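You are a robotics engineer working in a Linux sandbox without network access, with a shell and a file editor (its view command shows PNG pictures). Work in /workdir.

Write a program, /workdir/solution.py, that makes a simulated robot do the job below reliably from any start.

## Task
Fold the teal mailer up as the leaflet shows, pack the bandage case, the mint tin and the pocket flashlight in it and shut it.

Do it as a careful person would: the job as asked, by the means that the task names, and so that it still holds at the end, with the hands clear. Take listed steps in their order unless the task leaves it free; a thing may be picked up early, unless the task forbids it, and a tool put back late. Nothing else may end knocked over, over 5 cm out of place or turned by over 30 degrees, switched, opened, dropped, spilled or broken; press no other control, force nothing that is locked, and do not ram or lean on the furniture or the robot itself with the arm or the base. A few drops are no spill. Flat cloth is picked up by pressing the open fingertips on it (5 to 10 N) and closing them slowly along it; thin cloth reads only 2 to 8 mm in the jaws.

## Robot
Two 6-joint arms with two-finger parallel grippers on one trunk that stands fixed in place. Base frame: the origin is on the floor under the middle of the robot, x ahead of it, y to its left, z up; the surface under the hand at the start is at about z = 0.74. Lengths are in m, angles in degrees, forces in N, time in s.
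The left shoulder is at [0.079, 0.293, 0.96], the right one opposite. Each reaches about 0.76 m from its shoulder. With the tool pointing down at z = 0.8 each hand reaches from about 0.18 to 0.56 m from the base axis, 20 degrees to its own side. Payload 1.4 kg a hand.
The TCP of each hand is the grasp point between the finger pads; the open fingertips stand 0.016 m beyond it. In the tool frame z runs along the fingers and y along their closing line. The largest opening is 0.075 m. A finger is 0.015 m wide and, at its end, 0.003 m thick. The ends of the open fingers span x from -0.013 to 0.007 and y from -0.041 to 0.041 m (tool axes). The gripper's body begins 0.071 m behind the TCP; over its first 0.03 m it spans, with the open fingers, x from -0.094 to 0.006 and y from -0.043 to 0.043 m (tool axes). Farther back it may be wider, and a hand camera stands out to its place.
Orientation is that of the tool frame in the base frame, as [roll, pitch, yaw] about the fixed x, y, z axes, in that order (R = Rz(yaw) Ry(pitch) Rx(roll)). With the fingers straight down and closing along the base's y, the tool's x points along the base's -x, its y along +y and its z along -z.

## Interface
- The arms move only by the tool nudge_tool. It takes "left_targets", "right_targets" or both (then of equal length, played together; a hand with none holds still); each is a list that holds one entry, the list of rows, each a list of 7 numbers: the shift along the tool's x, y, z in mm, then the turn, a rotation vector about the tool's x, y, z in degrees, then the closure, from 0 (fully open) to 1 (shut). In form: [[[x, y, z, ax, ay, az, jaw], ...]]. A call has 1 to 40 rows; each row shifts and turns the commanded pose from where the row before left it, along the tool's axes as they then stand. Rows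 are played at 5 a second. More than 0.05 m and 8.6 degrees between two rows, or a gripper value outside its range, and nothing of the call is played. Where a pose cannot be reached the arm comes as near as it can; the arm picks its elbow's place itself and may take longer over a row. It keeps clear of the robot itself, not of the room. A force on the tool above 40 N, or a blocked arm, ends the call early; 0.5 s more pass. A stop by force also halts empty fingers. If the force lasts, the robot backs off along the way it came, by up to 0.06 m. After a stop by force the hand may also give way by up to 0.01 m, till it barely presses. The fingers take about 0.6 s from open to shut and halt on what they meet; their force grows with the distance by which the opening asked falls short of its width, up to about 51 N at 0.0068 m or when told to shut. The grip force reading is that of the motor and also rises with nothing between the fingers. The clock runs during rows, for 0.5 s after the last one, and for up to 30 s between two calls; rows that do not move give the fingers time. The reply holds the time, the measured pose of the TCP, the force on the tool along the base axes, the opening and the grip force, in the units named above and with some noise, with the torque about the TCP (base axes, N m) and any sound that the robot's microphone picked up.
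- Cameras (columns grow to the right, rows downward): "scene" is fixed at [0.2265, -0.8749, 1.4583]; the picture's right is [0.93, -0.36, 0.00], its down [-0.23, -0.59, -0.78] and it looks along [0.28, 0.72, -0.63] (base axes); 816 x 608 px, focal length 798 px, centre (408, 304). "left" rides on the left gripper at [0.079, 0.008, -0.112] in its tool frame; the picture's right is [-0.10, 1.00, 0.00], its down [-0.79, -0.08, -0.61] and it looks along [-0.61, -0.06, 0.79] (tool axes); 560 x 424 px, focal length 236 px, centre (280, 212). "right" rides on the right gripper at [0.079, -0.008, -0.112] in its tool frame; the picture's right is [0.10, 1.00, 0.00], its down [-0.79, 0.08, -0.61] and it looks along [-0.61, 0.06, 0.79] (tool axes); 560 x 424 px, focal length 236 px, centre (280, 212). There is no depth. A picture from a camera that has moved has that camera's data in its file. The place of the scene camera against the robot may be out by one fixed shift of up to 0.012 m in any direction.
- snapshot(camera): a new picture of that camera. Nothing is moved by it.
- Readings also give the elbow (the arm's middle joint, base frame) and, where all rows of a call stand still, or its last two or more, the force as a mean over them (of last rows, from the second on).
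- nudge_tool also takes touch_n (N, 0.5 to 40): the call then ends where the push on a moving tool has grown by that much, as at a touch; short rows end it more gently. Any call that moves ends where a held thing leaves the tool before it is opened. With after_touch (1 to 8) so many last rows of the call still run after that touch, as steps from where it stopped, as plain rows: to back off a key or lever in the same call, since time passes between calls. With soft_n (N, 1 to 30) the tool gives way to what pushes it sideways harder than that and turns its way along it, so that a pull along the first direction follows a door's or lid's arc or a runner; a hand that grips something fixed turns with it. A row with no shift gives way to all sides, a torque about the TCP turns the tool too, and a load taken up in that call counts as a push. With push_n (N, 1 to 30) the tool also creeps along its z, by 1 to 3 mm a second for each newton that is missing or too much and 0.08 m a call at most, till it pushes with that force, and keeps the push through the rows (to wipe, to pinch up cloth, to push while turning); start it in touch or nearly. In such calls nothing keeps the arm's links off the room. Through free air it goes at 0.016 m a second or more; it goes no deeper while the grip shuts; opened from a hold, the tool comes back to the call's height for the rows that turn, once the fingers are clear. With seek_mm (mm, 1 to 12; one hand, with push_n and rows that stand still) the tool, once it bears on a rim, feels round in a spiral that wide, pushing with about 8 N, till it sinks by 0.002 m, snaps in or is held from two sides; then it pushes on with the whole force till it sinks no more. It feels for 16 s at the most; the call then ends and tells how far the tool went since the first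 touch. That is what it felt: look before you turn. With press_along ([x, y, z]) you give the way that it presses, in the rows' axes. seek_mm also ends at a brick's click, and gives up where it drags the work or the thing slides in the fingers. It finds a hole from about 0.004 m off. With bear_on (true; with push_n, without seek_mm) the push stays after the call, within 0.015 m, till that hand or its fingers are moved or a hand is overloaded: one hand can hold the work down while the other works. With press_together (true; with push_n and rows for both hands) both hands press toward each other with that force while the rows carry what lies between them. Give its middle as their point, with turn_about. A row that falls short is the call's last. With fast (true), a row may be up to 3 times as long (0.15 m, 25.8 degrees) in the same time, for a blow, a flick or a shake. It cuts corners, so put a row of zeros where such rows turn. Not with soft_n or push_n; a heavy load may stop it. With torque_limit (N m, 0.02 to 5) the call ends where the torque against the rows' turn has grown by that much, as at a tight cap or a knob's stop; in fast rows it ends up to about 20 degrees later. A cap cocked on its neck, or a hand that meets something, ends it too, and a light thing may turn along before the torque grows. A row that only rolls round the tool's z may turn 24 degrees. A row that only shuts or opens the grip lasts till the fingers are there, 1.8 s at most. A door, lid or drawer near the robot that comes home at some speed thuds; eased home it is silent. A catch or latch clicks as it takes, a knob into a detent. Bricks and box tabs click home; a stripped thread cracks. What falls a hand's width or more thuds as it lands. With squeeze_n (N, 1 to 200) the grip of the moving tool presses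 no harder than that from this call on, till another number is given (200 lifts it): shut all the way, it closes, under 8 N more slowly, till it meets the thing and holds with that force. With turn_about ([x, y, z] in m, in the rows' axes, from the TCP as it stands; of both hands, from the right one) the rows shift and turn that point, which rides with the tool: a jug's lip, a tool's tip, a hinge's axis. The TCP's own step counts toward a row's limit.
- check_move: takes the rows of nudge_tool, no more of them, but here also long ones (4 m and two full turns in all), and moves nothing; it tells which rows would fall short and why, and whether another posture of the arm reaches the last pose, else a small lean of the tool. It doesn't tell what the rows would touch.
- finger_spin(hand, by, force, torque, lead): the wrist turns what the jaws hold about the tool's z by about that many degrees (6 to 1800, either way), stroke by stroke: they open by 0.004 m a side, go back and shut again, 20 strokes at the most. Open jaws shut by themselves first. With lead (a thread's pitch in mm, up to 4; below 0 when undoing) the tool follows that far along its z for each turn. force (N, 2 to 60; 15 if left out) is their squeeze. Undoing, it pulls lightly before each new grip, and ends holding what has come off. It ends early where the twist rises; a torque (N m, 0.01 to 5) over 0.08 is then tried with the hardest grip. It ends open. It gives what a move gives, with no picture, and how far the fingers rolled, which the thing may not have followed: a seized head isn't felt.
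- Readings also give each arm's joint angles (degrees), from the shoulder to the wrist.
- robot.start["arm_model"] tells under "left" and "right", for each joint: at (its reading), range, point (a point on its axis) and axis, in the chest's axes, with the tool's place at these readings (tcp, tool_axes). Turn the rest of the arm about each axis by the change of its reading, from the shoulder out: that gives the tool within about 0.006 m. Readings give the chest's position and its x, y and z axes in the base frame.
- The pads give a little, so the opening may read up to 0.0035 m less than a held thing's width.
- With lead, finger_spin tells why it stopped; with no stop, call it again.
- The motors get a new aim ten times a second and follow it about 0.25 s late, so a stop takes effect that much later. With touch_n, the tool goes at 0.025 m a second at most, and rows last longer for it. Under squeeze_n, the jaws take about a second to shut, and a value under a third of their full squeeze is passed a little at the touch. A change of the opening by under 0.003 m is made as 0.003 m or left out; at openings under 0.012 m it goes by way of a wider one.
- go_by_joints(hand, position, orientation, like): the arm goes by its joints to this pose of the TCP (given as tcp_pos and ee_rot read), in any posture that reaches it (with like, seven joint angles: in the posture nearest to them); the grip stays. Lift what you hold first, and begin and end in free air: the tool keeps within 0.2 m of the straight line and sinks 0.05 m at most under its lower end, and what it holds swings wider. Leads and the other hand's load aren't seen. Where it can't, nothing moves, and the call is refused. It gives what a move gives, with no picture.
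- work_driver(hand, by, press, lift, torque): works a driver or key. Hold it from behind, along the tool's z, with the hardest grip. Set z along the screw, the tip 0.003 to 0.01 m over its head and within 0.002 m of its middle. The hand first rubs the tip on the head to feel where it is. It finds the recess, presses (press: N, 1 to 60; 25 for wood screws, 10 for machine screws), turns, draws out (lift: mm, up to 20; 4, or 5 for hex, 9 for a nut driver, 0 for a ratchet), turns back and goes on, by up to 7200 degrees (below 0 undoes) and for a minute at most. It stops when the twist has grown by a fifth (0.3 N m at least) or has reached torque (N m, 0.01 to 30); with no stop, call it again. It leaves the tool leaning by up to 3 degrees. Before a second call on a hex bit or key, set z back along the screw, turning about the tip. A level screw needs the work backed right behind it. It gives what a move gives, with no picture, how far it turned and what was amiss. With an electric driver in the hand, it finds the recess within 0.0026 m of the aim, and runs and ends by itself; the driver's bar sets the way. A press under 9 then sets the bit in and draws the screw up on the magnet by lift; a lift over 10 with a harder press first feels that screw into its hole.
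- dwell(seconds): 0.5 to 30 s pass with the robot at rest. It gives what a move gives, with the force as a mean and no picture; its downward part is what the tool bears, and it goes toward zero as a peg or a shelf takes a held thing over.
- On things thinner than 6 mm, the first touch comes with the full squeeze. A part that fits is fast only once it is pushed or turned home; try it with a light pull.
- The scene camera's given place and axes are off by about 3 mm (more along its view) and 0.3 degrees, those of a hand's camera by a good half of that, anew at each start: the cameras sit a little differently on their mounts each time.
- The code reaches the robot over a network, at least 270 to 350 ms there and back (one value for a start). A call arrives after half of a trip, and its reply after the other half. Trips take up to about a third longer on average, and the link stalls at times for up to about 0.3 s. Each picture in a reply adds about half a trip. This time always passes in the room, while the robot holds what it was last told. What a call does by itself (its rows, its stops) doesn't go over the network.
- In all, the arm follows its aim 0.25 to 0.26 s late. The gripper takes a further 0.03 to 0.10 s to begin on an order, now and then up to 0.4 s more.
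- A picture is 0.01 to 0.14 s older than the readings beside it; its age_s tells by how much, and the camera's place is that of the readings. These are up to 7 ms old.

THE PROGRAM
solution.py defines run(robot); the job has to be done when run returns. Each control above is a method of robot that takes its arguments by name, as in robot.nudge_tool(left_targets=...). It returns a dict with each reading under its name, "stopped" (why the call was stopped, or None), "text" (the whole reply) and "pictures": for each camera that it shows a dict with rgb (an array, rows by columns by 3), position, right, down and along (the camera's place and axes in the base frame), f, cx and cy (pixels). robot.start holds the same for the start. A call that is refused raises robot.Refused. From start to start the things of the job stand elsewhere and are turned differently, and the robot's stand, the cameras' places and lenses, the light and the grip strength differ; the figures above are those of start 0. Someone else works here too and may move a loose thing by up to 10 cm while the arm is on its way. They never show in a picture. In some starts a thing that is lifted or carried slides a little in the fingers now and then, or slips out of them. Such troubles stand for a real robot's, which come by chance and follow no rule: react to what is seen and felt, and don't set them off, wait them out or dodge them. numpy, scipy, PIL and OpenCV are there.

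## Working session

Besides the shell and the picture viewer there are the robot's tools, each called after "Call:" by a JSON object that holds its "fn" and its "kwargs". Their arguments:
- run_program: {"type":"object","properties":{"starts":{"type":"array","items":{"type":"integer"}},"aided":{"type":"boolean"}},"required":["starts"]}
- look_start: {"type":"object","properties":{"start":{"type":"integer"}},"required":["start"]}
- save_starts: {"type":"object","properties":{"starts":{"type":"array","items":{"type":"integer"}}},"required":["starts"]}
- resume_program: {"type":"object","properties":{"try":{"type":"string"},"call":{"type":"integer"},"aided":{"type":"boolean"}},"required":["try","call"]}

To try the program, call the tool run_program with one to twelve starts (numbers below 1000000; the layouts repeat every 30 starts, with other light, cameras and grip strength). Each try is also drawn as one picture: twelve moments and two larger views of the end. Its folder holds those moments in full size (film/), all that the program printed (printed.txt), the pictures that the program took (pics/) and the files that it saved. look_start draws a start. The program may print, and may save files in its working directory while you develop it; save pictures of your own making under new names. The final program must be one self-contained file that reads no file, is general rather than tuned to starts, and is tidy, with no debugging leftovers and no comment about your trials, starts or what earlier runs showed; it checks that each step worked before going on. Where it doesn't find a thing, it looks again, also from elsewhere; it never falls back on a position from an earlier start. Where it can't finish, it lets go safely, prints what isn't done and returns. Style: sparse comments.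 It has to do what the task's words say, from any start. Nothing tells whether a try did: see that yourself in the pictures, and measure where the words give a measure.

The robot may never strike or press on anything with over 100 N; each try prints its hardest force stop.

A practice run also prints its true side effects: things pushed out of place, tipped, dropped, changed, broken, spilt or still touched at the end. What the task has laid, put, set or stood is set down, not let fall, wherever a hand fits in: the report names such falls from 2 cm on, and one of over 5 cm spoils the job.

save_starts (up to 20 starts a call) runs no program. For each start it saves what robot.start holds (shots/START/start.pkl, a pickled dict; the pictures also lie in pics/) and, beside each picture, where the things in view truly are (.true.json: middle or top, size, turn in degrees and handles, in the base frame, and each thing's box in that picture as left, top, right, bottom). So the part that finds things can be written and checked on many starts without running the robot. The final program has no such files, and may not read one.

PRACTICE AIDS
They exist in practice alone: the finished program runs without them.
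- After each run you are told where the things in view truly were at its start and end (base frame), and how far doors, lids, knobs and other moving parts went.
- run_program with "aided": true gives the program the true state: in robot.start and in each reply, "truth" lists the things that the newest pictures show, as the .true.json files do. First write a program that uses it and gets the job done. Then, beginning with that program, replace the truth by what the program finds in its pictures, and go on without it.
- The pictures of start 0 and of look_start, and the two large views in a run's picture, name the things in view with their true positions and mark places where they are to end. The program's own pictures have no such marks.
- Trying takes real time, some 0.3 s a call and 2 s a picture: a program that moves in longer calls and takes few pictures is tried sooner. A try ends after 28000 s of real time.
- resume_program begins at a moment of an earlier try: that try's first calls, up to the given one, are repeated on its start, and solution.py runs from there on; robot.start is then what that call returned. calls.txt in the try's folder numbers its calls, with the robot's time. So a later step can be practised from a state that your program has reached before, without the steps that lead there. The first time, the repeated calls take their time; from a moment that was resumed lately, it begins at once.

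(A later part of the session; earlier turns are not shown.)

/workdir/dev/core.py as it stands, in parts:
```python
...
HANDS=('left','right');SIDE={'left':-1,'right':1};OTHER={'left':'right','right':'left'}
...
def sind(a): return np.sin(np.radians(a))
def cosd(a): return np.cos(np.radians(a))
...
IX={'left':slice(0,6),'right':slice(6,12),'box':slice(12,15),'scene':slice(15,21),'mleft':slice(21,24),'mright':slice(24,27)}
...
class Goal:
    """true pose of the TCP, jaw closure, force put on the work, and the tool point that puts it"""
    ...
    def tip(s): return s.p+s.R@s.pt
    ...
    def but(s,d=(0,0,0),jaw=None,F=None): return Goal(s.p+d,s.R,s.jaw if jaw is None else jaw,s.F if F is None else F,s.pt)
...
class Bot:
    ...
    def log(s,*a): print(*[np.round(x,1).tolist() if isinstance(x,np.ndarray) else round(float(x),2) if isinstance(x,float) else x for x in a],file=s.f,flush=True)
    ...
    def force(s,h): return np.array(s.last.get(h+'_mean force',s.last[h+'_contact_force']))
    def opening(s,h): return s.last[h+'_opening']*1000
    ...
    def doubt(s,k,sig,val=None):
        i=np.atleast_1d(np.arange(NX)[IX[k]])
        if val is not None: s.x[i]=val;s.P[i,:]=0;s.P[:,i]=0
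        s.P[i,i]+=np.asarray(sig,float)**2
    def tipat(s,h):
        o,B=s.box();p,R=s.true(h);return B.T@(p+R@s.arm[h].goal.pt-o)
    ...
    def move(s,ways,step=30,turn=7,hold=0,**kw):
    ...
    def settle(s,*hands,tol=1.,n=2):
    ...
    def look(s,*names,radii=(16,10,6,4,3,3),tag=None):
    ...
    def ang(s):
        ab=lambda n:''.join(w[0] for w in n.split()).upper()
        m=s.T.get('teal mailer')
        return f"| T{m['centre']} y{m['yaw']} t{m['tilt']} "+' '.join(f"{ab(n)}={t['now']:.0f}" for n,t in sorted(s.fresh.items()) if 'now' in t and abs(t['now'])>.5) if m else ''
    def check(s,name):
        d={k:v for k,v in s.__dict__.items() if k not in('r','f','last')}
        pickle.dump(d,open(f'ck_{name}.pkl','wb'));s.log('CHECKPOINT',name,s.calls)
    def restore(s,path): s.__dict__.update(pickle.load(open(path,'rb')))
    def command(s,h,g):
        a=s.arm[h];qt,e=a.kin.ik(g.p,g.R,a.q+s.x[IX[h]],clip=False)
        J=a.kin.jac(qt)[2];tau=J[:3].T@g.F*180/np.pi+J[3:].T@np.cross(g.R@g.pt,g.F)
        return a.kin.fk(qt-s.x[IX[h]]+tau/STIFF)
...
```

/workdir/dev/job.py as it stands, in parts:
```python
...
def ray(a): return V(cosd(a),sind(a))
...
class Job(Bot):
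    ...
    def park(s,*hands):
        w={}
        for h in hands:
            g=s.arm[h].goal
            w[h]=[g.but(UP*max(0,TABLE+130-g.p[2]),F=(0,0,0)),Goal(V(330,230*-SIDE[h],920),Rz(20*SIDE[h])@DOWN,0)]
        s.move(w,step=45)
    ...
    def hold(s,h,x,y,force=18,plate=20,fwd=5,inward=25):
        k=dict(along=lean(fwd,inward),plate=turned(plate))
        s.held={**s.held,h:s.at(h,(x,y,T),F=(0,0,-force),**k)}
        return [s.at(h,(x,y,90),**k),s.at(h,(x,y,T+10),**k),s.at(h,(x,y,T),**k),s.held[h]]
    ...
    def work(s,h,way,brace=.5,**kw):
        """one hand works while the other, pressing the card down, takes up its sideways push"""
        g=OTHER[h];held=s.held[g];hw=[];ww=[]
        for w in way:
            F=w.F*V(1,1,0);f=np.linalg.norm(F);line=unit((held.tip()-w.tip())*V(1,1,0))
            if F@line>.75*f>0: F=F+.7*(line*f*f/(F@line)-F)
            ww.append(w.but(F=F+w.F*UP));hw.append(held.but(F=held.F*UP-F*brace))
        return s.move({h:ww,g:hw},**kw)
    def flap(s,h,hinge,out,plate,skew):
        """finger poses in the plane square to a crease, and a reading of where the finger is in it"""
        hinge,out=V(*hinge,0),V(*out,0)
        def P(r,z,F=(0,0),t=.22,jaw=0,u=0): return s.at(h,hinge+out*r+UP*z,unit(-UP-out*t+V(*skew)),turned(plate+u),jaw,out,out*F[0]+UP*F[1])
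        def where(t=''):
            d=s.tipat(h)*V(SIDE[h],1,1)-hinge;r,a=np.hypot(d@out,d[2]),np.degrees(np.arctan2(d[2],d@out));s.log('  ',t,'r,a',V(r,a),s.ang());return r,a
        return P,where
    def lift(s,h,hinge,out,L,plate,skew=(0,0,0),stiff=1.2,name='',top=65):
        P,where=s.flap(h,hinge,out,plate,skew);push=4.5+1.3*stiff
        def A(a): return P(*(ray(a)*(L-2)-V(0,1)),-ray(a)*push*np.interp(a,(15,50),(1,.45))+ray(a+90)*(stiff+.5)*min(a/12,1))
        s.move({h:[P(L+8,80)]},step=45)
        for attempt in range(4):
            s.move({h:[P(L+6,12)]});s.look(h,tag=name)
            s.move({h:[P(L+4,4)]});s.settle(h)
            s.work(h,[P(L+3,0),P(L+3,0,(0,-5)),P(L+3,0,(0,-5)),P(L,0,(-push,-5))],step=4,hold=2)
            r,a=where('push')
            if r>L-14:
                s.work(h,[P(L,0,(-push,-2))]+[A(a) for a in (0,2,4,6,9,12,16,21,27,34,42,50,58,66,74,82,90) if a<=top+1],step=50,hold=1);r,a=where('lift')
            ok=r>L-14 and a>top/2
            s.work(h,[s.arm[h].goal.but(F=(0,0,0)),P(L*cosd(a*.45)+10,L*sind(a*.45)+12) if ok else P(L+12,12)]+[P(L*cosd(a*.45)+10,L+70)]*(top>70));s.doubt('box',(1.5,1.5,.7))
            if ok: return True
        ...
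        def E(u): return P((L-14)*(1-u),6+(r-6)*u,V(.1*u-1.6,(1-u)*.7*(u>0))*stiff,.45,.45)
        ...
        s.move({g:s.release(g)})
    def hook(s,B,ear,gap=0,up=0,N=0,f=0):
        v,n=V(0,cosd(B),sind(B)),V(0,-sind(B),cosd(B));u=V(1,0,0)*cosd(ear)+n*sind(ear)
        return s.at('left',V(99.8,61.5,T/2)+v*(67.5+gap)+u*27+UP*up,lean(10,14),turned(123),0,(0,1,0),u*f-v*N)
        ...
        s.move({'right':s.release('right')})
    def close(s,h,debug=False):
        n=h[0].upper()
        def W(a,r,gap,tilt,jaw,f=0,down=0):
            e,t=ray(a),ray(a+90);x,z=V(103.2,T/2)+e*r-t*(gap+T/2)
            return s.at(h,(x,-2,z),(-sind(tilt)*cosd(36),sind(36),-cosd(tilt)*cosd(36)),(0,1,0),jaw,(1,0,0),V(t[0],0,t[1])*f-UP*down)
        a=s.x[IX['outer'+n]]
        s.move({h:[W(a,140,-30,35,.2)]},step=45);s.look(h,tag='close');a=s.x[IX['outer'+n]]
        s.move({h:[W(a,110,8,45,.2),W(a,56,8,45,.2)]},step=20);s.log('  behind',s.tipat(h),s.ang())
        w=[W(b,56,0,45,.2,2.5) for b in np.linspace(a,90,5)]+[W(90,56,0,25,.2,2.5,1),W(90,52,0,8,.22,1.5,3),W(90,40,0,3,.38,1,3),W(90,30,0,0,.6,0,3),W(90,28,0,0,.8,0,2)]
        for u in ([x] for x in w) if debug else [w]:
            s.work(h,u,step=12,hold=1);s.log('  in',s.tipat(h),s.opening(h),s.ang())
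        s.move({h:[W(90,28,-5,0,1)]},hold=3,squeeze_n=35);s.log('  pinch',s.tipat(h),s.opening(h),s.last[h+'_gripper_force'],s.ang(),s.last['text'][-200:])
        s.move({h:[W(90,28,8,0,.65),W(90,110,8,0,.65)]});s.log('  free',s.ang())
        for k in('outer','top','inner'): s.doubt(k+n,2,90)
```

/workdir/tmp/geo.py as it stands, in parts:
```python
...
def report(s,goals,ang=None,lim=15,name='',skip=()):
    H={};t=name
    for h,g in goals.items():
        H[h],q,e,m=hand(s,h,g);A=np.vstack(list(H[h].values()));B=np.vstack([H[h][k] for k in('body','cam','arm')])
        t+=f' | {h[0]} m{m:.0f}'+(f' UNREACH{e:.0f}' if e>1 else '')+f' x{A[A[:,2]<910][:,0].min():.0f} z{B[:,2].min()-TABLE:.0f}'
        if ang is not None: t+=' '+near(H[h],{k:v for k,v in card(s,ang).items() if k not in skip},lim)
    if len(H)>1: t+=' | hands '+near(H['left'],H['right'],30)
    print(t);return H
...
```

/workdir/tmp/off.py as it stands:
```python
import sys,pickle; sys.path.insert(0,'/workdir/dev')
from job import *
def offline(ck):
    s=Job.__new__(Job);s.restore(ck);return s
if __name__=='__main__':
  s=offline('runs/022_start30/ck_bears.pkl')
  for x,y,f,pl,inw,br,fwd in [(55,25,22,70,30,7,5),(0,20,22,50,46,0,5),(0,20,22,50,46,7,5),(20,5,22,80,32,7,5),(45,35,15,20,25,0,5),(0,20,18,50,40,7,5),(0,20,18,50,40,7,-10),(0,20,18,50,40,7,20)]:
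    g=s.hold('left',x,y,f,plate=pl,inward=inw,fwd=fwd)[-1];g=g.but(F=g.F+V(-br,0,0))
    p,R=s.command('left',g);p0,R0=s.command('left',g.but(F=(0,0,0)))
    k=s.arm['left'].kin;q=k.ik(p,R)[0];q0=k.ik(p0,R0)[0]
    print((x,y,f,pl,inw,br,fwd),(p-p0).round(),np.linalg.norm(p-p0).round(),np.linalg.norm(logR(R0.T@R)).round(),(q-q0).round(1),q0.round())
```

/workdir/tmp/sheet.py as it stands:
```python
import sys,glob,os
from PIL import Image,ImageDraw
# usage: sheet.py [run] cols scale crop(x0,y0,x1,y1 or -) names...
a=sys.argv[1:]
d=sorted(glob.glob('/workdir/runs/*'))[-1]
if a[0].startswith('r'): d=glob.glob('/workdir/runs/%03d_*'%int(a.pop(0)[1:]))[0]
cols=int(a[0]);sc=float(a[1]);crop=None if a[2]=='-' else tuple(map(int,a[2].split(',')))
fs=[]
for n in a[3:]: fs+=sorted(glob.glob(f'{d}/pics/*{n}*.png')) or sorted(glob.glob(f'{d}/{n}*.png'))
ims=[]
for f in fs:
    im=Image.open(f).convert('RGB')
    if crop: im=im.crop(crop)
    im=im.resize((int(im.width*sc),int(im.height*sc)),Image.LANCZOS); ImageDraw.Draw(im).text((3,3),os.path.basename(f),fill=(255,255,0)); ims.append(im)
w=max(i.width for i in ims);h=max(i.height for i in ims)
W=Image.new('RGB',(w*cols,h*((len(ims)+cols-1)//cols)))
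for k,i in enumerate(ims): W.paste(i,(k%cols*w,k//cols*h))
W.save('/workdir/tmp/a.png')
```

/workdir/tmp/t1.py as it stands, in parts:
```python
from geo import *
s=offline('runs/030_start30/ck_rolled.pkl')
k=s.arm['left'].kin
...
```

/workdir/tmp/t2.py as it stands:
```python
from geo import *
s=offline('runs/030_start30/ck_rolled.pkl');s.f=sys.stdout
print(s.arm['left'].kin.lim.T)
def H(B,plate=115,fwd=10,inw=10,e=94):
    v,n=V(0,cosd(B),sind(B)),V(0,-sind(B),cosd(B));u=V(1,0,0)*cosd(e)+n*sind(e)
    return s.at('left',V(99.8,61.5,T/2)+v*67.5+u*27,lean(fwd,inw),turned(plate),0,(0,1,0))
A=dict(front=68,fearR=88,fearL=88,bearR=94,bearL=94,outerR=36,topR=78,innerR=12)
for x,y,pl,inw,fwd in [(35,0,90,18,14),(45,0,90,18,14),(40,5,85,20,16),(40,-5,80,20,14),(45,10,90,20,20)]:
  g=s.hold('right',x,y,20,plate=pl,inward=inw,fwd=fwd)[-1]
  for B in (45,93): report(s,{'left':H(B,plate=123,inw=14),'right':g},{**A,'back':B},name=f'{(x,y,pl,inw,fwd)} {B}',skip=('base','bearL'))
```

View /workdir/runs/032_start30/film.png

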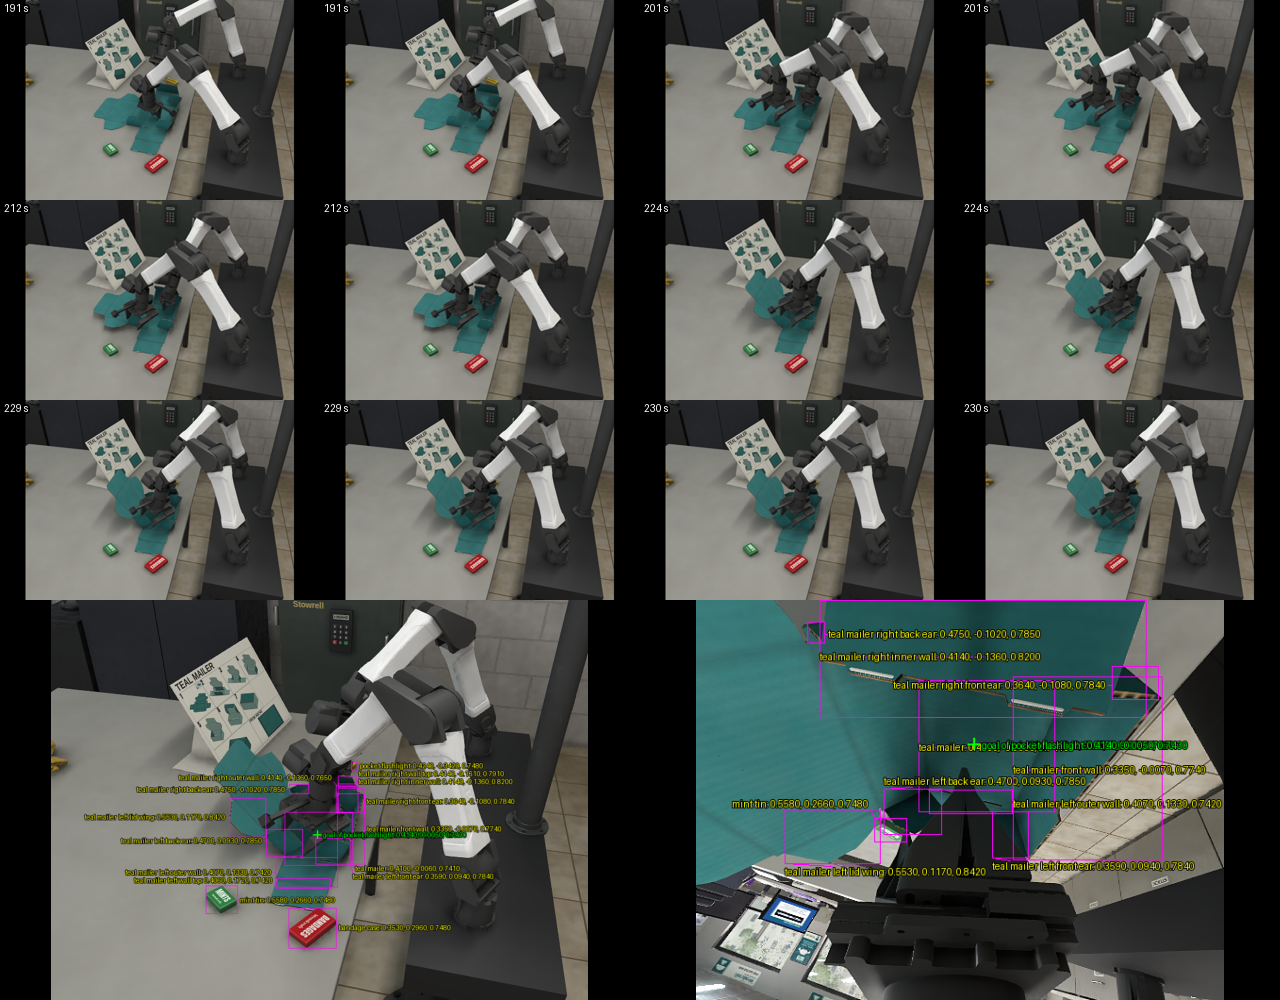

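```bash
cd /workdir; python3 - <<'E'
t=open('tmp/t2.py').read()
t=t[:t.index('for x,y,pl')]+'''def cm(h,g):
    p,R=s.command(h,g);q=s.arm[h].kin.ik(p,R,s.arm[h].q,clip=False)[0];return Goal(*s.arm[h].kin.fk(q+s.x[IX[h]]),g.jaw)
for x,y,pl,inw,fwd in [(-35,0,55,36,10),(-35,0,70,30,15),(-35,-10,45,30,15),(-20,0,60,25,15),(-45,-10,60,35,15),(-35,10,80,36,15)]:
  g=s.hold('right',x,y,20,plate=pl,inward=inw,fwd=fwd)[-1];g=g.but(F=g.F+V(6,0,0))
  for B in (30,68):
    l=s.hook(B,94,N=8,f=1)
    report(s,{'left':l,'right':g},{**A,'back':B},name=f'{(x,y,pl,inw,fwd)} {B}',skip=('base','bearL'))
    report(s,{'left':cm('left',l),'right':cm('right',g)},None,name='   cmd %.0f'%np.linalg.norm(cm('right',g).p-g.p))
'''
open('tmp/t2.py','w').write(t)
E
python3 tmp/t2.py
```

```text
[[-148.  -88.    2.  -88.    2. -118.]
 [ 173.  118.  175.   88.  178.  118.]]
(-35, 0, 55, 36, 10) 30 | l m18 x388 z119  | r m66 x326 z44 cam/fearR 1, cam/front 1 | hands body/body 3, f+/body 4, f+/f+ 10, f+/f- 10, body/f+ 21
   cmd 94 | l m19 x335 z98 | r m65 x305 z7 | hands 
(-35, 0, 55, 36, 10) 68 | l m20 x343 z135  | r m66 x326 z44 cam/fearR 1, cam/front 1 | hands f+/body 1, f+/f+ 8, body/body 13, f+/f- 20
   cmd 94 | l m21 x298 z111 | r m65 x305 z7 | hands 
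(-35, 0, 70, 30, 15) 30 | l m18 x388 z119  | r m73 x343 z54 cam/fearR 1, cam/front 11, cam/innerR 12 | hands f-/f+ 1, body/body 2, f+/body 2, f-/body 2, body/f+ 13, body/f- 17, f-/f- 21, body/arm 23, f+/f- 27
   cmd 94 | l m19 x335 z98 | r m67 x316 z17 | hands body/body 25, f+/body 26
(-35, 0, 70, 30, 15) 68 | l m20 x343 z135  | r m73 x343 z54 cam/fearR 1, cam/front 11, cam/innerR 12 | hands f+/body 1, f+/f- 5, body/body 9, f-/body 18, f+/f+ 18, body/arm 26
   cmd 94 | l m21 x298 z111 | r m67 x316 z17 | hands f+/body 11, body/body 14
(-35, -10, 45, 30, 15) 30 | l m18 x388 z119  | r m73 x297 z55 cam/front 1, cam/fearR 9 | hands body/body 1, f+/body 8, f+/f+ 16, f+/f- 16, f-/body 20, body/f+ 20
   cmd 91 | l m19 x335 z98 | r m67 x276 z16 | hands f+/body 27
(-35, -10, 45, 30, 15) 68 | l m20 x343 z135  | r m73 x297 z55 cam/front 1, cam/fearR 9 | hands f+/body 1, f+/f+ 6, body/body 11, f+/f- 18, body/arm 29
   cmd 91 | l m21 x298 z111 | r m67 x276 z16 | hands 
(-20, 0, 60, 25, 15) 30 | l m18 x388 z119  | r m73 x325 z65 cam/fearR 1, cam/front 2, cam/innerR 8 | hands f+/body 1, f-/body 5, body/body 5, f+/f- 11, body/f+ 19, f-/f+ 20, body/arm 20, body/f- 26
   cmd 82 | l m19 x335 z98 | r m67 x305 z24 | hands body/body 19, f+/body 26
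(-20, 0, 60, 25, 15) 68 | l m20 x343 z135  | r m73 x325 z65 cam/fearR 1, cam/front 2, cam/innerR 8 | hands f+/body 1, body/body 9, f+/f+ 10, f+/f- 10, body/arm 25
   cmd 82 | l m21 x298 z111 | r m67 x305 z24 | hands f+/body 13, body/body 27
(-45, -10, 60, 35, 15) 30 | l m18 x388 z119  | r m72 x317 z42 cam/front 0, cam/fearR 1 | hands body/body 1, f+/body 3, f-/body 7, body/f+ 11, f-/f+ 13, f+/f- 15, body/f- 20
   cmd 100 | l m19 x335 z98 | r m68 x289 z11 | hands 
(-45, -10, 60, 35, 15) 68 | l m20 x343 z135  | r m72 x317 z42 cam/front 0, cam/fearR 1 | hands f+/body 1, body/body 5, f+/f+ 7, f+/f- 7
   cmd 100 | l m21 x298 z111 | r m68 x289 z11 | hands f+/body 17
(-35, 10, 80, 36, 15) 30 | l m18 x388 z119  | r m70 x361 z39 cam/fearR 1, cam/innerR 12 | hands body/body 3, f-/f+ 5, f+/body 5, f-/body 16, body/f+ 16, body/f- 16, f-/f- 19, f+/f- 29
   cmd 105 | l m19 x335 z98 | r m68 x332 z8 | hands 
(-35, 10, 80, 36, 15) 68 | l m20 x343 z135  | r m70 x361 z39 cam/fearR 1, cam/innerR 12 | hands f+/body 1, f+/f- 4, body/body 17, f-/body 20, f+/f+ 21
   cmd 105 | l m21 x298 z111 | r m68 x332 z8 | hands f+/body 28
```

```bash
cd /workdir; cp dev/job.py tmp/job_hook.py; python3 - <<'E'
t=open('dev/job.py').read()
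a=t.index('    def hook');b=t.index('    def close')
t=t[:a]+'''    def eargrip(s,B,tilt,ear,jaw=1,out=0,F=(0,0,0),at=None):
        v,n,X=V(0,cosd(B),sind(B)),V(0,-sind(B),cosd(B)),V(1,0,0);u=X*cosd(ear)+n*sind(ear);d=u*cosd(tilt-B)-v*sind(tilt-B)
        at=ear if at is None else at
        return s.at('left',V(99.8,61.5,T/2)+v*34+(X*cosd(at)+n*sind(at))*np.interp(B-tilt,(0,50),(27,34))+d*out,-d,v,jaw,F=F)
    def back(s,debug=False):
        h='left';E=s.eargrip
        for stroke in range(4):
            B=s.x[IX['back']];t0=4-B/4.5;e=np.interp(B,(20,40),(74,82))
            s.move({h:[E(B,t0+8,e,.55,100,at=90),E(B,t0,e,.55,55,at=90)]},step=40);s.look(h,tag='back');B=s.x[IX['back']];ear=s.x[IX['bearL']]
            s.move({h:[E(B,t0,e,.55,35,at=ear),E(B,t0,e,.55,at=ear)]});s.settle(h)
            s.move({h:[E(B,t0,e,at=(e+ear)/2)]},hold=3,squeeze_n=200);s.log('pinch',s.tipat(h),s.opening(h),s.last[h+'_gripper_force'],s.ang())
            top=min(B+58-t0,94)
            w=[E(b,t0+b-B,e,F=(0,0,-3)) for b in np.linspace(B,top,7)]
            for u in ([x] for x in w) if debug else [w]:
                s.move({h:u},hold=1,turn=5);s.log('  up',s.tipat(h),s.opening(h),s.force(h),s.ang())
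            s.doubt('box',(3,3,2));s.check('stroke%d'%stroke)
            if top>90: break
            rest=.58*(top-12)
            s.move({h:[E(b,t0+b-B,e) for b,e in zip(np.linspace(top,rest,4),(e,e+6,88,94))]+[E(rest,t0+rest-B,94,.55),E(rest,t0+rest-B,92,.55,55)]});s.doubt('back',6,rest);s.doubt('bearL',3,92);s.log('  free',s.ang())
            if debug: break
        s.held={**s.held,h:w[-1]}
'''+t[b:]
open('dev/job.py','w').write(t)
E
cat > tmp/t2.py <<'E'
from geo import *
s=offline('runs/030_start30/ck_rolled.pkl');s.f=sys.stdout
A=dict(front=68,fearR=88,fearL=88,bearR=94,bearL=94,outerR=36,topR=78,innerR=12)
for B,t,e in [(0,4,74),(30,34,74),(54,58,74),(25,-2,76),(55,28,76),(85,58,76),(42,-5,82),(94,47,82)]:
    report(s,{'left':s.eargrip(B,t,e)},{**A,'back':B,'bearL':e},name=f'{B} {t} {e}',skip=('bearL',))
E
python3 tmp/t2.py
```

```text
0 4 74 | l m31 x415 z98 
30 34 74 | l m67 x341 z80 
54 58 74 | l m40 x311 z20 
25 -2 76 | l m11 x414 z116 
55 28 76 | l m72 x329 z104 
85 58 76 | l m36 x283 z18 f-/fearL 0, body/fearL 3
42 -5 82 | l m0 UNREACH2 x487 z123 f+/wingL 9, f-/wingL 12, f-/lid 14, f+/lid 15
94 47 82 | l m45 x277 z45 f+/wingL 9, f-/fearL 9, f+/fearL 10, f-/wingL 12, body/fearL 12, f-/lid 14, f+/lid 15
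```

Call:
{"fn": "resume_program", "kwargs": {"try": "030_start30", "call": 85, "aided": true}}

```text
start 30: the program ran to its end; ended at 219 s after 18 calls; force stops 0; side effects: none; picture: runs/033_start30/film.png
truly, at the start (base frame, m): teal mailer middle [0.404, -0.029, 0.741], turned -96.0 degrees; bandage case middle [0.353, 0.296, 0.748], turned 60.0 degrees; teal mailer inside top [0.408, -0.029, 0.743], turned -96.0 degrees; mint tin middle [0.558, 0.266, 0.748], turned 144.0 degrees; pocket flashlight middle [0.424, -0.342, 0.748], turned -22.0 degrees; teal mailer left front ear middle [0.323, 0.108, 0.741], turned to -0.0 degrees (shut 90.0, open 0.0); teal mailer right front ear middle [0.295, -0.145, 0.741], turned to -0.0 degrees (shut 90.0, open 0.0); teal mailer front wall middle [0.308, -0.018, 0.741], turned to 0.0 degrees (shut 90.0, open 0.0); teal mailer right outer wall middle [0.389, -0.167, 0.741], turned to 0.0 degrees (shut 90.0, open 0.0); teal mailer left outer wall middle [0.42, 0.109, 0.741], turned to 0.0 degrees (shut 90.0, open 0.0); teal mailer left wall top middle [0.424, 0.148, 0.741], turned to 0.0 degrees (shut 90.0, open 0.0); teal mailer right wall top middle [0.385, -0.206, 0.741], turned to 0.0 degrees (shut 90.0, open 0.0); teal mailer left inner wall middle [0.428, 0.186, 0.741], turned to 0.0 degrees (shut 90.0, open 0.0); teal mailer right inner wall middle [0.38, -0.244, 0.741], turned to 0.0 degrees (shut 90.0, open 0.0); teal mailer right back ear middle [0.485, -0.166, 0.741], turned to 0.0 degrees (shut 90.0, open 0.0); teal mailer back wall middle [0.501, -0.04, 0.741], turned to -0.0 degrees (shut 90.0, open 0.0)
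truly, at the end (base frame, m): teal mailer middle [0.417, -0.011, 0.76], turned -93.0 degrees; bandage case middle [0.353, 0.296, 0.748], turned 60.0 degrees; teal mailer inside top [0.421, -0.011, 0.76], turned -93.0 degrees; mint tin middle [0.558, 0.266, 0.748], turned 144.0 degrees; pocket flashlight middle [0.424, -0.342, 0.748], turned -22.0 degrees; teal mailer left front ear middle [0.387, 0.092, 0.815], turned to 87.7 degrees (shut 90.0, open 0.0); teal mailer left back ear middle [0.514, 0.084, 0.77], turned to 91.9 degrees (shut 90.0, open 0.0); teal mailer left outer wall middle [0.423, 0.128, 0.76], turned to 0.0 degrees (shut 90.0, open 0.0); teal mailer left wall top middle [0.425, 0.167, 0.76], turned to 0.0 degrees (shut 90.0, open 0.0); teal mailer front wall middle [0.355, -0.008, 0.813], turned to 66.8 degrees (shut 90.0, open 0.0); teal mailer back wall middle [0.511, -0.015, 0.742], turned to 17.6 degrees (shut 90.0, open 0.0); teal mailer left inner wall middle [0.427, 0.205, 0.76], turned to -0.0 degrees (shut 90.0, open 0.0); teal mailer right inner wall middle [0.435, -0.154, 0.839], turned to 11.4 degrees (shut 90.0, open 0.0); teal mailer right wall top middle [0.424, -0.169, 0.805], turned to 65.3 degrees (shut 90.0, open 0.0); teal mailer right front ear middle [0.378, -0.111, 0.815], turned to 86.8 degrees (shut 90.0, open 0.0); teal mailer left lid wing middle [0.612, 0.099, 0.742], turned to 0.0 degrees (shut 90.0, open 0.0)
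truly, parts that move: teal mailer left front ear turns from 90 (shut) to 0 (open) degrees: -0 at the start, -0 to 87.9 on the way, 87.7 at the end; teal mailer right front ear turns from 90 (shut) to 0 (open) degrees: -0 at the start, -0 to 86.9 on the way, 86.8 at the end; teal mailer front wall turns from 90 (shut) to 0 (open) degrees: 0 at the start, 0 to 67.2 on the way, 66.8 at the end; teal mailer right outer wall turns from 90 (shut) to 0 (open) degrees: 0 at the start, 0 to 41.3 on the way, 41.3 at the end; teal mailer left outer wall turns from 90 (shut) to 0 (open) degrees: 0 at the start, 0 to 0 on the way, 0 at the end; teal mailer left wall top turns from 90 (shut) to 0 (open) degrees: 0 at the start, 0 to 0 on the way, 0 at the end; teal mailer right wall top turns from 90 (shut) to 0 (open) degrees: 0 at the start, 0 to 65.3 on the way, 65.3 at the end; teal mailer left inner wall turns from 90 (shut) to 0 (open) degrees: 0 at the start, 0 to 0 on the way, -0 at the end
```

```bash
cd /workdir; tmp/lg 's/ RIW.*//'
```

```text
look back [(157, 195)] med 0.32 box [425.4, -5.8, -92.3] front=73 fearR=90 bearR=95 outerR=44 topR=81 innerR=16 fearL=90 bearL=89
pinch [-103.4, 93.6, 23.8] 2.2 50.7 | T[0.415, -0.014] y-92.0 LBE=74
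  up [-106.2, 94.0, 23.1] 2.2 [1.6, -1.3, 0.5] | T[0.416, -0.012] y-92.0 LBE=74
  up [-105.7, 87.6, 26.3] 2.2 [2.3, -0.2, 1.4] | T[0.416, -0.011] y-92.0 BW=8 LBE=73
  up [-107.4, 79.8, 29.2] 2.2 [3.4, -0.8, 1.9] | T[0.413, -0.01] y-91.0 BW=16 LBE=74
  up [-108.3, 73.3, 31.6] 2.2 [3.9, -1.1, 1.3] | T[0.412, -0.01] y-91.0 BW=25 FW=67 LBE=74
  up [-108.1, 66.7, 33.2] 2.2 [2.7, -0.7, 2.0] | T[0.41, -0.009] y-91.0 BW=34 FW=67 LBE=74
  up [-108.4, 59.9, 34.3] 2.2 [3.1, -1.0, 0.6] | T[0.409, -0.009] y-91.0 BW=43 FW=67 LBE=74
  up [-108.2, 52.6, 34.3] 2.2 [1.5, 0.7, 4.0] | T[0.408, -0.009] y-92.0 BW=52 FW=67 LBE=74
CHECKPOINT stroke0 99
  free | T[0.417, -0.011, 0.76] y-93.0 t17 BW=18 FW=67 LBE=92
look end [(96, 378), (37, 184), (114, 335)] med 0.53 box [438.6, -7.9, -92.3] front=73 back=23 fearR=90 bearR=95 outerR=41 topR=80 innerR=17 fearL=90 bearL=92
| T[0.417, -0.011, 0.76] y-93.0 t17 BW=18 FW=67 LBE=92
CHECKPOINT back 103
```

```bash
cd /workdir
python3 - <<'E'
t=open('dev/job.py').read()
a=t.index('    def eargrip');b=t.index('    def close')
t=t[:a]+'''    def eargrip(s,h,B,lag,ear,jaw=1,out=0,F=(0,0,0)):
        """the fingers on both faces of a back ear, with the wall at B and the tool's tilt lag degrees behind it"""
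        v,n=V(0,cosd(B),sind(B)),V(0,-sind(B),cosd(B));u=V(1,0,0)*cosd(ear)+n*sind(ear);d=u*cosd(lag)+v*sind(lag)
        return s.at(h,V(99.8,61.5,T/2)+v*np.interp(lag,(0,50),(34,37))+u*np.interp(lag,(0,50),(27,35))+d*out,-d,v,jaw,F=F)
    def take_ear(s,h,lag):
        n='bear'+h[0].upper()
        def E(jaw,out=0): return s.eargrip(h,s.x[IX['back']],lag,s.x[IX[n]],jaw,out)
        g=s.eargrip(h,s.x[IX['back']],lag-6,88,.55,65)
        s.move({h:[g.but(V(-20,0,50)),g]},step=40);s.look(h,tag=n)
        s.move({h:[E(.55,35),E(.55)]});s.settle(h)
        s.move({h:[E(1)]},hold=3,squeeze_n=200);s.log('  pinch',s.tipat(h),s.opening(h),s.last[h+'_gripper_force'],s.ang())
    def leave_ear(s,h):
        g=s.arm[h].goal.but(F=(0,0,0))
        s.move({h:[g,g.but(jaw=.55),g.but(jaw=.55),g.but(-60*g.R[:,2],.55)]});s.doubt('bear'+h[0].upper(),3,92);s.log('  left',s.ang())
    def back(s):
        down=(0,0,-3)
        s.take_ear('left',-7);e=s.x[IX['bearL']]
        s.move({'left':[s.eargrip('left',b,-7,np.interp(b,(0,25),(e,76)),F=down) for b in np.linspace(0,50,7)]},hold=1,turn=5);s.log('  up',s.ang())
        s.doubt('box',(5,3,2));s.doubt('back',3,48);s.doubt('bearL',3,76)
        s.take_ear('right',45);s.leave_ear('left');e=s.x[IX['bearR']]
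        s.move({'right':[s.eargrip('right',b,45,e,F=down) for b in np.linspace(s.x[IX['back']],94,7)]},hold=1,turn=5);s.log('  up',s.ang())
        s.doubt('box',(5,3,2));s.doubt('back',3,91)
        s.take_ear('left',50);s.leave_ear('right')
        s.held={'left':s.eargrip('left',94,50,s.x[IX['bearL']],F=(0,3,-8))}
        s.move({'left':[s.held['left']]});s.doubt('box',(2,2,1));s.log('  held',s.ang())
'''+t[b:]
open('dev/job.py','w').write(t)
E
cat > tmp/t2.py <<'E'
from geo import *
s=offline('runs/030_start30/ck_rolled.pkl');s.f=sys.stdout
A=dict(front=68,fearR=88,fearL=88,bearR=94,bearL=94,outerR=41,topR=78,innerR=12)
for h,B,t,e,j,o in [('left',0,-7,93,.55,0),('left',0,-13,88,.55,65),('left',35,-7,76,1,0),('left',50,-7,76,1,0),('right',48,39,88,.55,65),('right',48,45,93,.55,35),('right',48,45,93,.55,0),('right',70,45,93,1,0),('right',94,45,93,1,0),('right',92,45,93,.55,0),('left',92,50,93,.55,0),('left',92,44,88,.55,65)]:
    report(s,{h:s.eargrip(h,B,t,e,j,o)},{**A,'back':B,'bearL':e},name=f'{B} {t} {e} {j} {o}',skip=('bearL','bearR'))
E
python3 tmp/t2.py
```

```text
0 -7 93 0.55 0 | l m19 x405 z111 
0 -13 88 0.55 65 | l m32 x484 z173 
35 -7 76 1 0 | l m58 x329 z62 
50 -7 76 1 0 | l m42 x313 z23 
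48 39 88 0.55 65 | r m28 x456 z199 f-/innerR 14
48 45 93 0.55 35 | r m18 x466 z171 f-/innerR 1
48 45 93 0.55 0 | r m24 x466 z136 f-/innerR 1, f+/lid 14
70 45 93 1 0 | r m64 x308 z118 f-/innerR 1, f+/innerR 10
94 45 93 1 0 | r m46 x267 z42 body/innerR 1, f-/innerR 1, f+/fearR 6, f-/fearR 6, f+/innerR 9, body/fearR 12
92 45 93 0.55 0 | r m48 x269 z49 body/innerR 0, f-/innerR 1, f-/fearR 11, f+/lid 14, f-/outerR 14
92 50 93 0.55 0 | l m54 x279 z63 f-/lid 5, f+/wingL 8, f-/wingL 12, f+/fearL 14
92 44 88 0.55 65 | l m39 x228 z89 
```

```bash
cd /workdir; python3 - <<'E'
t=open('dev/job.py').read()
a=t.index('    def take_ear');b=t.index('    def close')
t=t[:a]+'''    def take_ear(s,h,lag,inward=0):
        n='bear'+h[0].upper()
        def E(jaw,out=0):
            B,e=s.x[IX['back']],s.x[IX[n]];g=s.eargrip(h,B,lag,e+inward,jaw,out)
            return g.but(s.eargrip(h,B,lag,e).tip()-s.eargrip(h,B,lag,e+inward).tip()) if jaw<1 else g
        g=s.eargrip(h,s.x[IX['back']],lag-6,90+inward,.55,65)
        s.move({h:[g.but(V(-20,0,50)),g]},step=40);s.look(h,tag=n)
        s.move({h:[E(.55,35),E(.55)]});s.settle(h)
        s.move({h:[E(1)]},hold=3,squeeze_n=200);s.log('  pinch',s.tipat(h),s.opening(h),s.last[h+'_gripper_force'],s.ang())
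        return s.x[IX[n]]+inward
    def leave_ear(s,h):
        g=s.arm[h].goal.but(F=(0,0,0))
        s.move({h:[g,g.but(jaw=.55),g.but(jaw=.55),g.but(-60*g.R[:,2],.55)]});s.doubt('bear'+h[0].upper(),3,92);s.log('  left',s.ang())
    def swing(s,h,lag,top,ear0,ear1):
        B=np.linspace(s.x[IX['back']],top,7)
        s.move({h:[s.eargrip(h,b,lag,e,F=(0,0,-3)) for b,e in zip(B,np.interp(range(7),(0,3),(ear0,ear1)))]},hold=1,turn=5);s.log('  swung',s.ang())
        s.doubt('box',(5,3,2));s.doubt('back',3,top);s.doubt('bear'+h[0].upper(),3,ear1)
    def back(s):
        e=s.take_ear('left',-7);s.swing('left',-7,50,e,76)
        e=s.take_ear('right',45);s.leave_ear('left');s.park('left')
        s.swing('right',45,95,e,e);s.swing('right',45,47,e,e);s.leave_ear('right');s.doubt('back',4)
    def hold_back(s):
        e=s.take_ear('left',45,20);s.swing('left',45,94,e,e)
        s.held={'left':s.eargrip('left',94,45,e,F=(0,3,-8))}
        s.move({'left':[s.held['left']]});s.log('  held',s.ang())
'''+t[b:]
open('dev/job.py','w').write(t)
E
cat > tmp/t2.py <<'E'
from geo import *
s=offline('runs/030_start30/ck_rolled.pkl');s.f=sys.stdout
A=dict(front=68,fearR=88,fearL=88,bearR=94,bearL=94,outerR=41,topR=78,innerR=12,outerL=41,topL=78,innerL=12)
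for h,B,t,e,j,o in [('left',46,39,110,.55,65),('left',46,45,113,.55,35),('left',46,45,113,.55,0),('left',70,45,113,1,0),('left',94,45,113,1,0)]:
    g=s.eargrip(h,B,t,e,j,o)
    if j<1 and o<60: g=g.but(s.eargrip(h,B,t,93).tip()-s.eargrip(h,B,t,113).tip())
    report(s,{h:g},{**A,'back':B,'bearL':e},name=f'{B} {t} {e} {j} {o}',skip=('bearL','bearR'))
A=dict(front=68,fearR=88,fearL=88,bearR=94,bearL=94,back=46)
for pl in (20,45,70): report(s,{'left':s.hold('left',10,5,15,plate=pl)[-1]},A,name=f'hold {pl}',skip=('base',))
P,_=s.flap('right',(177,10),(1,0),0,(0,.22,0))
for a in (90,135,180): report(s,{'right':P(*(ray(a)*55+V(0,3)),t=.45-.3*(a-90)/90,jaw=.45)},A,name=f'sweep {a}',skip=('base','outerR','innerR'))
P,_=s.flap('right',(103.2,12),(1,0),0,(0,.2,0))
for a in (0,40,60,82): report(s,{'right':P(*(ray(a)*75))},A,name=f'lift {a}',skip=('base','outerR','innerR'))
E
python3 tmp/t2.py
```

```text
46 39 110 0.55 65 | l m-11 UNREACH15 x468 z184 
46 45 113 0.55 35 | l m-14 UNREACH24 x476 z157 f+/innerL 4
46 45 113 0.55 0 | l m-9 UNREACH16 x392 z123 f+/innerL 0, f-/lid 3, f-/wingL 11, body/lid 13
70 45 113 1 0 | l m46 x323 z111 f-/lid 7, body/lid 10, f+/innerL 11, f+/wingL 15, f-/wingL 15
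94 45 113 1 0 | l m47 x282 z43 body/innerL 1, f-/lid 7, f+/innerL 7, body/lid 10, body/fearL 11, cam/front 12, f+/wingL 15, f-/wingL 15
hold 20 | l m61 x321 z64 
hold 45 | l m61 x337 z68 
hold 70 | l m63 x373 z72 
sweep 90 | r m63 x300 z126 
sweep 135 | r m64 x299 z116 f+/bearR 14
sweep 180 | r m65 x300 z82 f+/bearR 4
lift 0 | r m67 x303 z81 f-/topR 0, f+/bearR 7, f+/fearR 13
lift 40 | r m58 x306 z129 
lift 60 | r m54 x403 z146 
lift 82 | r m51 x406 z155 
```

```bash
cd /workdir; python3 - <<'E'
t=open('dev/job.py').read()
a=t.index('    def back(s)')
t=t[:a]+'''    def back(s):
        e=s.take_ear('left',-7);s.swing('left',-7,50,e,76)
        e=s.take_ear('right',45);s.leave_ear('left');s.swing('right',45,94,e,e)
        e=s.take_ear('left',50);s.leave_ear('right')
        s.held={'left':s.eargrip('left',94,50,e,F=(0,4,-9))}
        s.move({'left':[s.held['left']]});s.doubt('box',(2,2,1));s.log('  held',s.ang())
    def strip(s,h):
        n=h[0].upper();s.park(h)
        s.lift(h,(103.2,0),(1,0),148,0,(0,.2,0),.8,name='strip'+n,top=50,ease=((4,16),(1,.35)))
        s.doubt('outer'+n,12,22);s.doubt('top'+n,12,5);s.doubt('inner'+n,5,1)
    def close(s,h,debug=False):
        n=h[0].upper();H,C=V(103.2,T/2),V(100,72.5)
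        def I(p,tilt,gap,F=(0,0),t=33): return s.at(h,(p[0],-8,p[1]),(-sind(tilt)*cosd(t),sind(t),-cosd(tilt)*cosd(t)),(0,1,0),1-gap/75,(-1,0,0),(F[0],0,F[1]))
        def edge(a,bend): return H+74*ray(a)+74*ray(a+bend)
        s.move({h:[I(edge(s.x[IX['outer'+n]],0)+(30,45),20,10)]},step=40);s.look(h,tag='close')
        a0,bend=s.x[IX['outer'+n]],s.x[IX['top'+n]]+s.x[IX['inner'+n]]
        s.move({h:[I(edge(a0,bend)+(16,10),25,10),I(edge(a0,bend)+(6,-20),25,10)]},step=20);s.log('  behind',s.tipat(h),s.ang())
        w=[I(edge(a,bend+15*u)+(-2+4*u,-20+4*u),25-5*u,10+50*u,ray(a+90)*min(3*u,1.3)) for a,u in zip(np.linspace(a0,90,6),np.linspace(0,1,6))]
        for f in (135,150,165,180,195,210,225,240,255):
            if f<110+bend: continue
            p=C+ray(f)*np.interp(f,(180,240),(53,46))-ray(f+90)*(1.25+2.5*max(0,sind(f)));tilt=np.interp(f,(190,250),(20,0))
            w.append(I(p,tilt,min(75,(107-p[0])/cosd(tilt)),ray(f+90)*2.7*V(f<185,f<245)))
        for u in ([x] for x in w) if debug else [w]:
            s.work(h,u,step=12,hold=1);s.log('  in',s.tipat(h),s.opening(h),s.ang())
        s.move({h:[I((100,27),0,0)]},hold=3,squeeze_n=35);s.log('  pinch',s.tipat(h),s.opening(h),s.last[h+'_gripper_force'],s.ang(),s.last.get('sound'))
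        g=I((86,27),0,28);s.move({h:[g,g,g.but(-90*g.R[:,2])]});s.log('  free',s.ang())
        for k in('outer','top','inner'): s.doubt(k+n,2,90)
'''
t=t.replace("stiff=1.2,name='',top=65):","stiff=1.2,name='',top=65,ease=((15,50),(1,.45))):").replace("np.interp(a,(15,50),(1,.45))","np.interp(a,*ease)")
open('dev/job.py','w').write(t)
E
cat > solution.py <<'E'
import sys; sys.path.insert(0,'/workdir/dev')
from job import *
def run(robot):
    s=Job(robot);s.restore('/workdir/runs/028_start30/ck_ears.pkl');s.held={}
    s.park(*HANDS);s.back();s.check('back');s.strip('right');s.check('strip');s.close('right',True);s.look('scene',*HANDS,tag='end');s.log(s.ang());s.check('closed')
E
```

```text
(no output)
```

Call:
{"fn": "resume_program", "kwargs": {"try": "028_start30", "call": 64, "aided": true}}

```text
start 30: the program ran to its end; ended at 241 s after 57 calls; force stops 1, the hardest at 43 N; side effects: welcome box left front ear is still touched; picture: runs/034_start30/film.png
truly, at the start (base frame, m): teal mailer middle [0.404, -0.029, 0.741], turned -96.0 degrees; bandage case middle [0.353, 0.296, 0.748], turned 60.0 degrees; teal mailer inside top [0.408, -0.029, 0.743], turned -96.0 degrees; mint tin middle [0.558, 0.266, 0.748], turned 144.0 degrees; pocket flashlight middle [0.424, -0.342, 0.748], turned -22.0 degrees; teal mailer left front ear middle [0.323, 0.108, 0.741], turned to -0.0 degrees (shut 90.0, open 0.0); teal mailer right front ear middle [0.295, -0.145, 0.741], turned to -0.0 degrees (shut 90.0, open 0.0); teal mailer front wall middle [0.308, -0.018, 0.741], turned to 0.0 degrees (shut 90.0, open 0.0); teal mailer right outer wall middle [0.389, -0.167, 0.741], turned to 0.0 degrees (shut 90.0, open 0.0); teal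 mailer left outer wall middle [0.42, 0.109, 0.741], turned to 0.0 degrees (shut 90.0, open 0.0); teal mailer left wall top middle [0.424, 0.148, 0.741], turned to 0.0 degrees (shut 90.0, open 0.0); teal mailer right wall top middle [0.385, -0.206, 0.741], turned to 0.0 degrees (shut 90.0, open 0.0); teal mailer left inner wall middle [0.428, 0.186, 0.741], turned to 0.0 degrees (shut 90.0, open 0.0); teal mailer right inner wall middle [0.38, -0.244, 0.741], turned to 0.0 degrees (shut 90.0, open 0.0); teal mailer right back ear middle [0.485, -0.166, 0.741], turned to 0.0 degrees (shut 90.0, open 0.0); teal mailer back wall middle [0.501, -0.04, 0.741], turned to -0.0 degrees (shut 90.0, open 0.0)
truly, at the end (base frame, m): teal mailer middle [0.374, 0.007, 0.741], turned -86.0 degrees; bandage case middle [0.339, 0.304, 0.748], turned 36.0 degrees; teal mailer inside top [0.378, 0.007, 0.743], turned -86.0 degrees; mint tin middle [0.558, 0.266, 0.748], turned 144.0 degrees; pocket flashlight middle [0.424, -0.342, 0.748], turned -22.0 degrees; teal mailer left outer wall middle [0.365, 0.146, 0.742], turned to 0.2 degrees (shut 90.0, open 0.0); teal mailer left back ear middle [0.437, 0.119, 0.784], turned to 75.0 degrees (shut 90.0, open 0.0); teal mailer right front ear middle [0.336, -0.098, 0.782], turned to 84.8 degrees (shut 90.0, open 0.0); teal mailer left front ear middle [0.322, 0.106, 0.782], turned to 84.6 degrees (shut 90.0, open 0.0); teal mailer left wall top middle [0.362, 0.185, 0.742], turned to 0.1 degrees (shut 90.0, open 0.0); teal mailer back wall middle [0.463, 0.013, 0.764], turned to 39.9 degrees (shut 90.0, open 0.0); teal mailer left inner wall middle [0.36, 0.223, 0.742], turned to 0.0 degrees (shut 90.0, open 0.0); teal mailer front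 wall middle [0.302, 0.002, 0.775], turned to 72.5 degrees (shut 90.0, open 0.0); teal mailer right outer wall middle [0.384, -0.132, 0.742], turned to 0.1 degrees (shut 90.0, open 0.0); teal mailer right wall top middle [0.386, -0.17, 0.742], turned to -0.1 degrees (shut 90.0, open 0.0); teal mailer right back ear middle [0.451, -0.089, 0.785], turned to 86.5 degrees (shut 90.0, open 0.0)
truly, parts that move: teal mailer left front ear turns from 90 (shut) to 0 (open) degrees: -0 at the start, -0 to 88 on the way, 84.6 at the end; teal mailer right front ear turns from 90 (shut) to 0 (open) degrees: -0 at the start, -0 to 89.2 on the way, 84.8 at the end; teal mailer front wall turns from 90 (shut) to 0 (open) degrees: 0 at the start, 0 to 80.3 on the way, 72.5 at the end; teal mailer right outer wall turns from 90 (shut) to 0 (open) degrees: 0 at the start, 0 to 0.5 on the way, 0.1 at the end; teal mailer left outer wall turns from 90 (shut) to 0 (open) degrees: 0 at the start, 0 to 0.2 on the way, 0.2 at the end; teal mailer left wall top turns from 90 (shut) to 0 (open) degrees: 0 at the start, 0 to 0.1 on the way, 0.1 at the end; teal mailer right wall top turns from 90 (shut) to 0 (open) degrees: 0 at the start, -0.2 to 0 on the way, -0.1 at the end; teal mailer left inner wall turns from 90 (shut) to 0 (open) degrees: 0 at the start, 0 to 0 on the way, 0 at the end
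```

```bash
cd /workdir; tmp/lg ''
```

```text
look bearL [(148, 182)] med 0.35 box [425.4, -6.7, -92.1] front=73 fearR=90 bearR=95 fearL=90 bearL=93
  pinch [-100.2, 91.7, 20.6] 2.2 50.7 | T[0.416, -0.004] y-92.0 FW=71 LBE=93 RFE=89
  swung | T[0.4, -0.002] y-92.0 BW=47 FW=70 LBE=77 RFE=89
look bearR [(102, 175)] med 0.39 box [415.8, -6.6, -92.5] front=73 back=48 fearR=90 bearR=95 fearL=90 bearL=76
  pinch [99.1, 58.9, 48.1] 2.2 50.4 | T[0.4, -0.001] y-92.0 BW=47 LBE=77 RBE=96 RFE=89
  left | T[0.4, -0.001] y-92.0 BW=47 LBE=77 RBE=96 RFE=89
  swung | T[0.402, -0.003] y-94.0 BW=92 LBE=77 RBE=93 RFE=89
look bearL [(87, 237)] med 0.32 box [412.7, -5.3, -93.7] front=73 back=92 fearR=90 bearR=93 fearL=90 bearL=92
  pinch [-102.8, 36.6, 49.0] 0.0 34.4 | T[0.417, -0.007] y-103.0 BW=92 LBE=82 RBE=87 RFE=89
  left | T[0.417, -0.007] y-103.0 FW=70 LBE=82 RBE=86 RFE=89
  held | T[0.376, 0.007] y-87.0 BW=40 FW=80 LBE=72 LFE=83 RBE=86 RFE=89
CHECKPOINT back 88
look stripR [(25, 111)] med 1.13 box [412.6, -3.7, -93.8] front=73 back=92 fearR=90 bearR=92 fearL=90 bearL=92
   push r,a [143.7, -0.4] | T[0.375, 0.007] y-87.0 BW=40 LBE=75 LFE=83 RBE=86 RFE=89
   lift r,a [137.8, 52.8] | T[0.377, 0.006] y-86.0 BW=40 LBE=75 LFE=83 RBE=86 RFE=89
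CHECKPOINT strip 98
look close [(31, 98)] med 0.16 box [412.7, -3.7, -93.8] front=73 back=92 fearR=90 bearR=92 outerR=6 fearL=90 bearL=92
  behind [263.5, -10.1, 5.7] | T[0.376, 0.006] y-86.0 BW=40 FW=71 LBE=75 LFE=83
EXTRA stopped in row 2 (right hand) the force on the tool passed its limit at 43 N (the readings are from after the stop); the commanded pose is now the measured one
STOP stopped in row 2 (right hand): the force on the tool passed its limit at 43 N (the readings are from after the stop); the commanded pose is now the measured one
  in [268.1, -10.3, 4.7] 10.3 | T[0.377, 0.006] y-86.0 BW=40 FW=71 LBE=75 LFE=83
  in [235.8, -5.8, 42.5] 20.3 | T[0.376, 0.004] y-86.0 BW=40 FW=71 LBE=75 LFE=83 RFE=89
  in [206.8, -3.9, 86.7] 30.2 | T[0.376, 0.003] y-85.0 BW=40 FW=71 LBE=75 LFE=83 RFE=89
  in [169.0, -4.5, 116.9] 40.8 | T[0.375, 0.003] y-85.0 BW=40 FW=71 LBE=75 LFE=83 RFE=89
  in [124.1, -4.7, 134.9] 50.2 | T[0.375, 0.002] y-85.0 BW=40 FW=71 LBE=75 LFE=83 RBE=86 RFE=89
  in [78.9, -7.4, 132.1] 60.2 | T[0.375, 0.002] y-85.0 BW=40 FW=71 LBE=75 LFE=83 RBE=86 RFE=89
  in [61.0, -15.9, 104.5] 45.4 | T[0.376, 0.001] y-85.0 BW=40 FW=71 LBE=75 LFE=83 RBE=86 RFE=89
  in [55.6, -17.7, 90.5] 55.4 | T[0.376, 0.001] y-85.0 BW=40 FW=71 LBE=75 LFE=83 RBE=86 RFE=89
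  in [54.3, -20.1, 72.1] 61.3 | T[0.376, 0.001] y-85.0 BW=40 FW=71 LBE=75 LFE=83 RBE=86 RFE=89
  in [55.4, -21.9, 56.6] 64.5 | T[0.376, 0.001] y-85.0 BW=40 FW=71 LBE=75 LFE=83 RBE=86 RFE=89
  in [60.2, -20.7, 44.3] 59.4 | T[0.376, 0.001] y-85.0 BW=40 FW=71 LBE=75 LFE=83 RBE=86 RFE=89
  in [64.5, -18.2, 35.8] 51.3 | T[0.376, 0.001] y-85.0 BW=40 FW=71 LBE=75 LFE=83 RBE=86 RFE=89
  in [70.5, -16.0, 30.3] 42.4 | T[0.376, 0.001] y-85.0 BW=40 FW=71 LBE=75 LFE=83 RBE=86 RFE=89
  in [78.8, -12.8, 27.2] 31.3 | T[0.376, 0.001] y-85.0 BW=40 FW=71 LBE=75 LFE=83 RBE=86 RFE=89
  in [85.8, -8.1, 27.4] 20.5 | T[0.376, 0.001] y-85.0 BW=40 FW=71 LBE=75 LFE=83 RBE=86 RFE=89
  pinch [98.0, -10.4, 23.8] 2.2 31.0 | T[0.374, 0.007] y-86.0 BW=40 FW=73 LBE=75 LFE=85 RBE=86 RFE=85 None
  free | T[0.374, 0.007] y-86.0 BW=40 FW=72 LBE=75 LFE=85 RBE=86 RFE=85
look end [(5, 310), (5, 130), (6, 212)] med 0.23 box [413.5, -3.6, -94.0] front=73 back=92 fearR=90 bearR=92 outerR=90 topR=90 innerR=90 fearL=90 bearL=92
| T[0.374, 0.007] y-86.0 BW=40 FW=72 LBE=75 LFE=85 RBE=86 RFE=85
CHECKPOINT closed 121
```

```bash
cd /workdir; ls runs/034_start30; python3 tmp/sheet.py 3 1 - v0[67]*bearL v0*bearR v08*bearL | head
```

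```text
calls.txt
ck_back.pkl
ck_closed.pkl
ck_strip.pkl
film
film.png
log.txt
pics
printed.txt
solution.py
v067_bearL.png
v074_bearR.png
v082_bearL.png
v092_stripR.png
v100_close.png
v121_end.png
```

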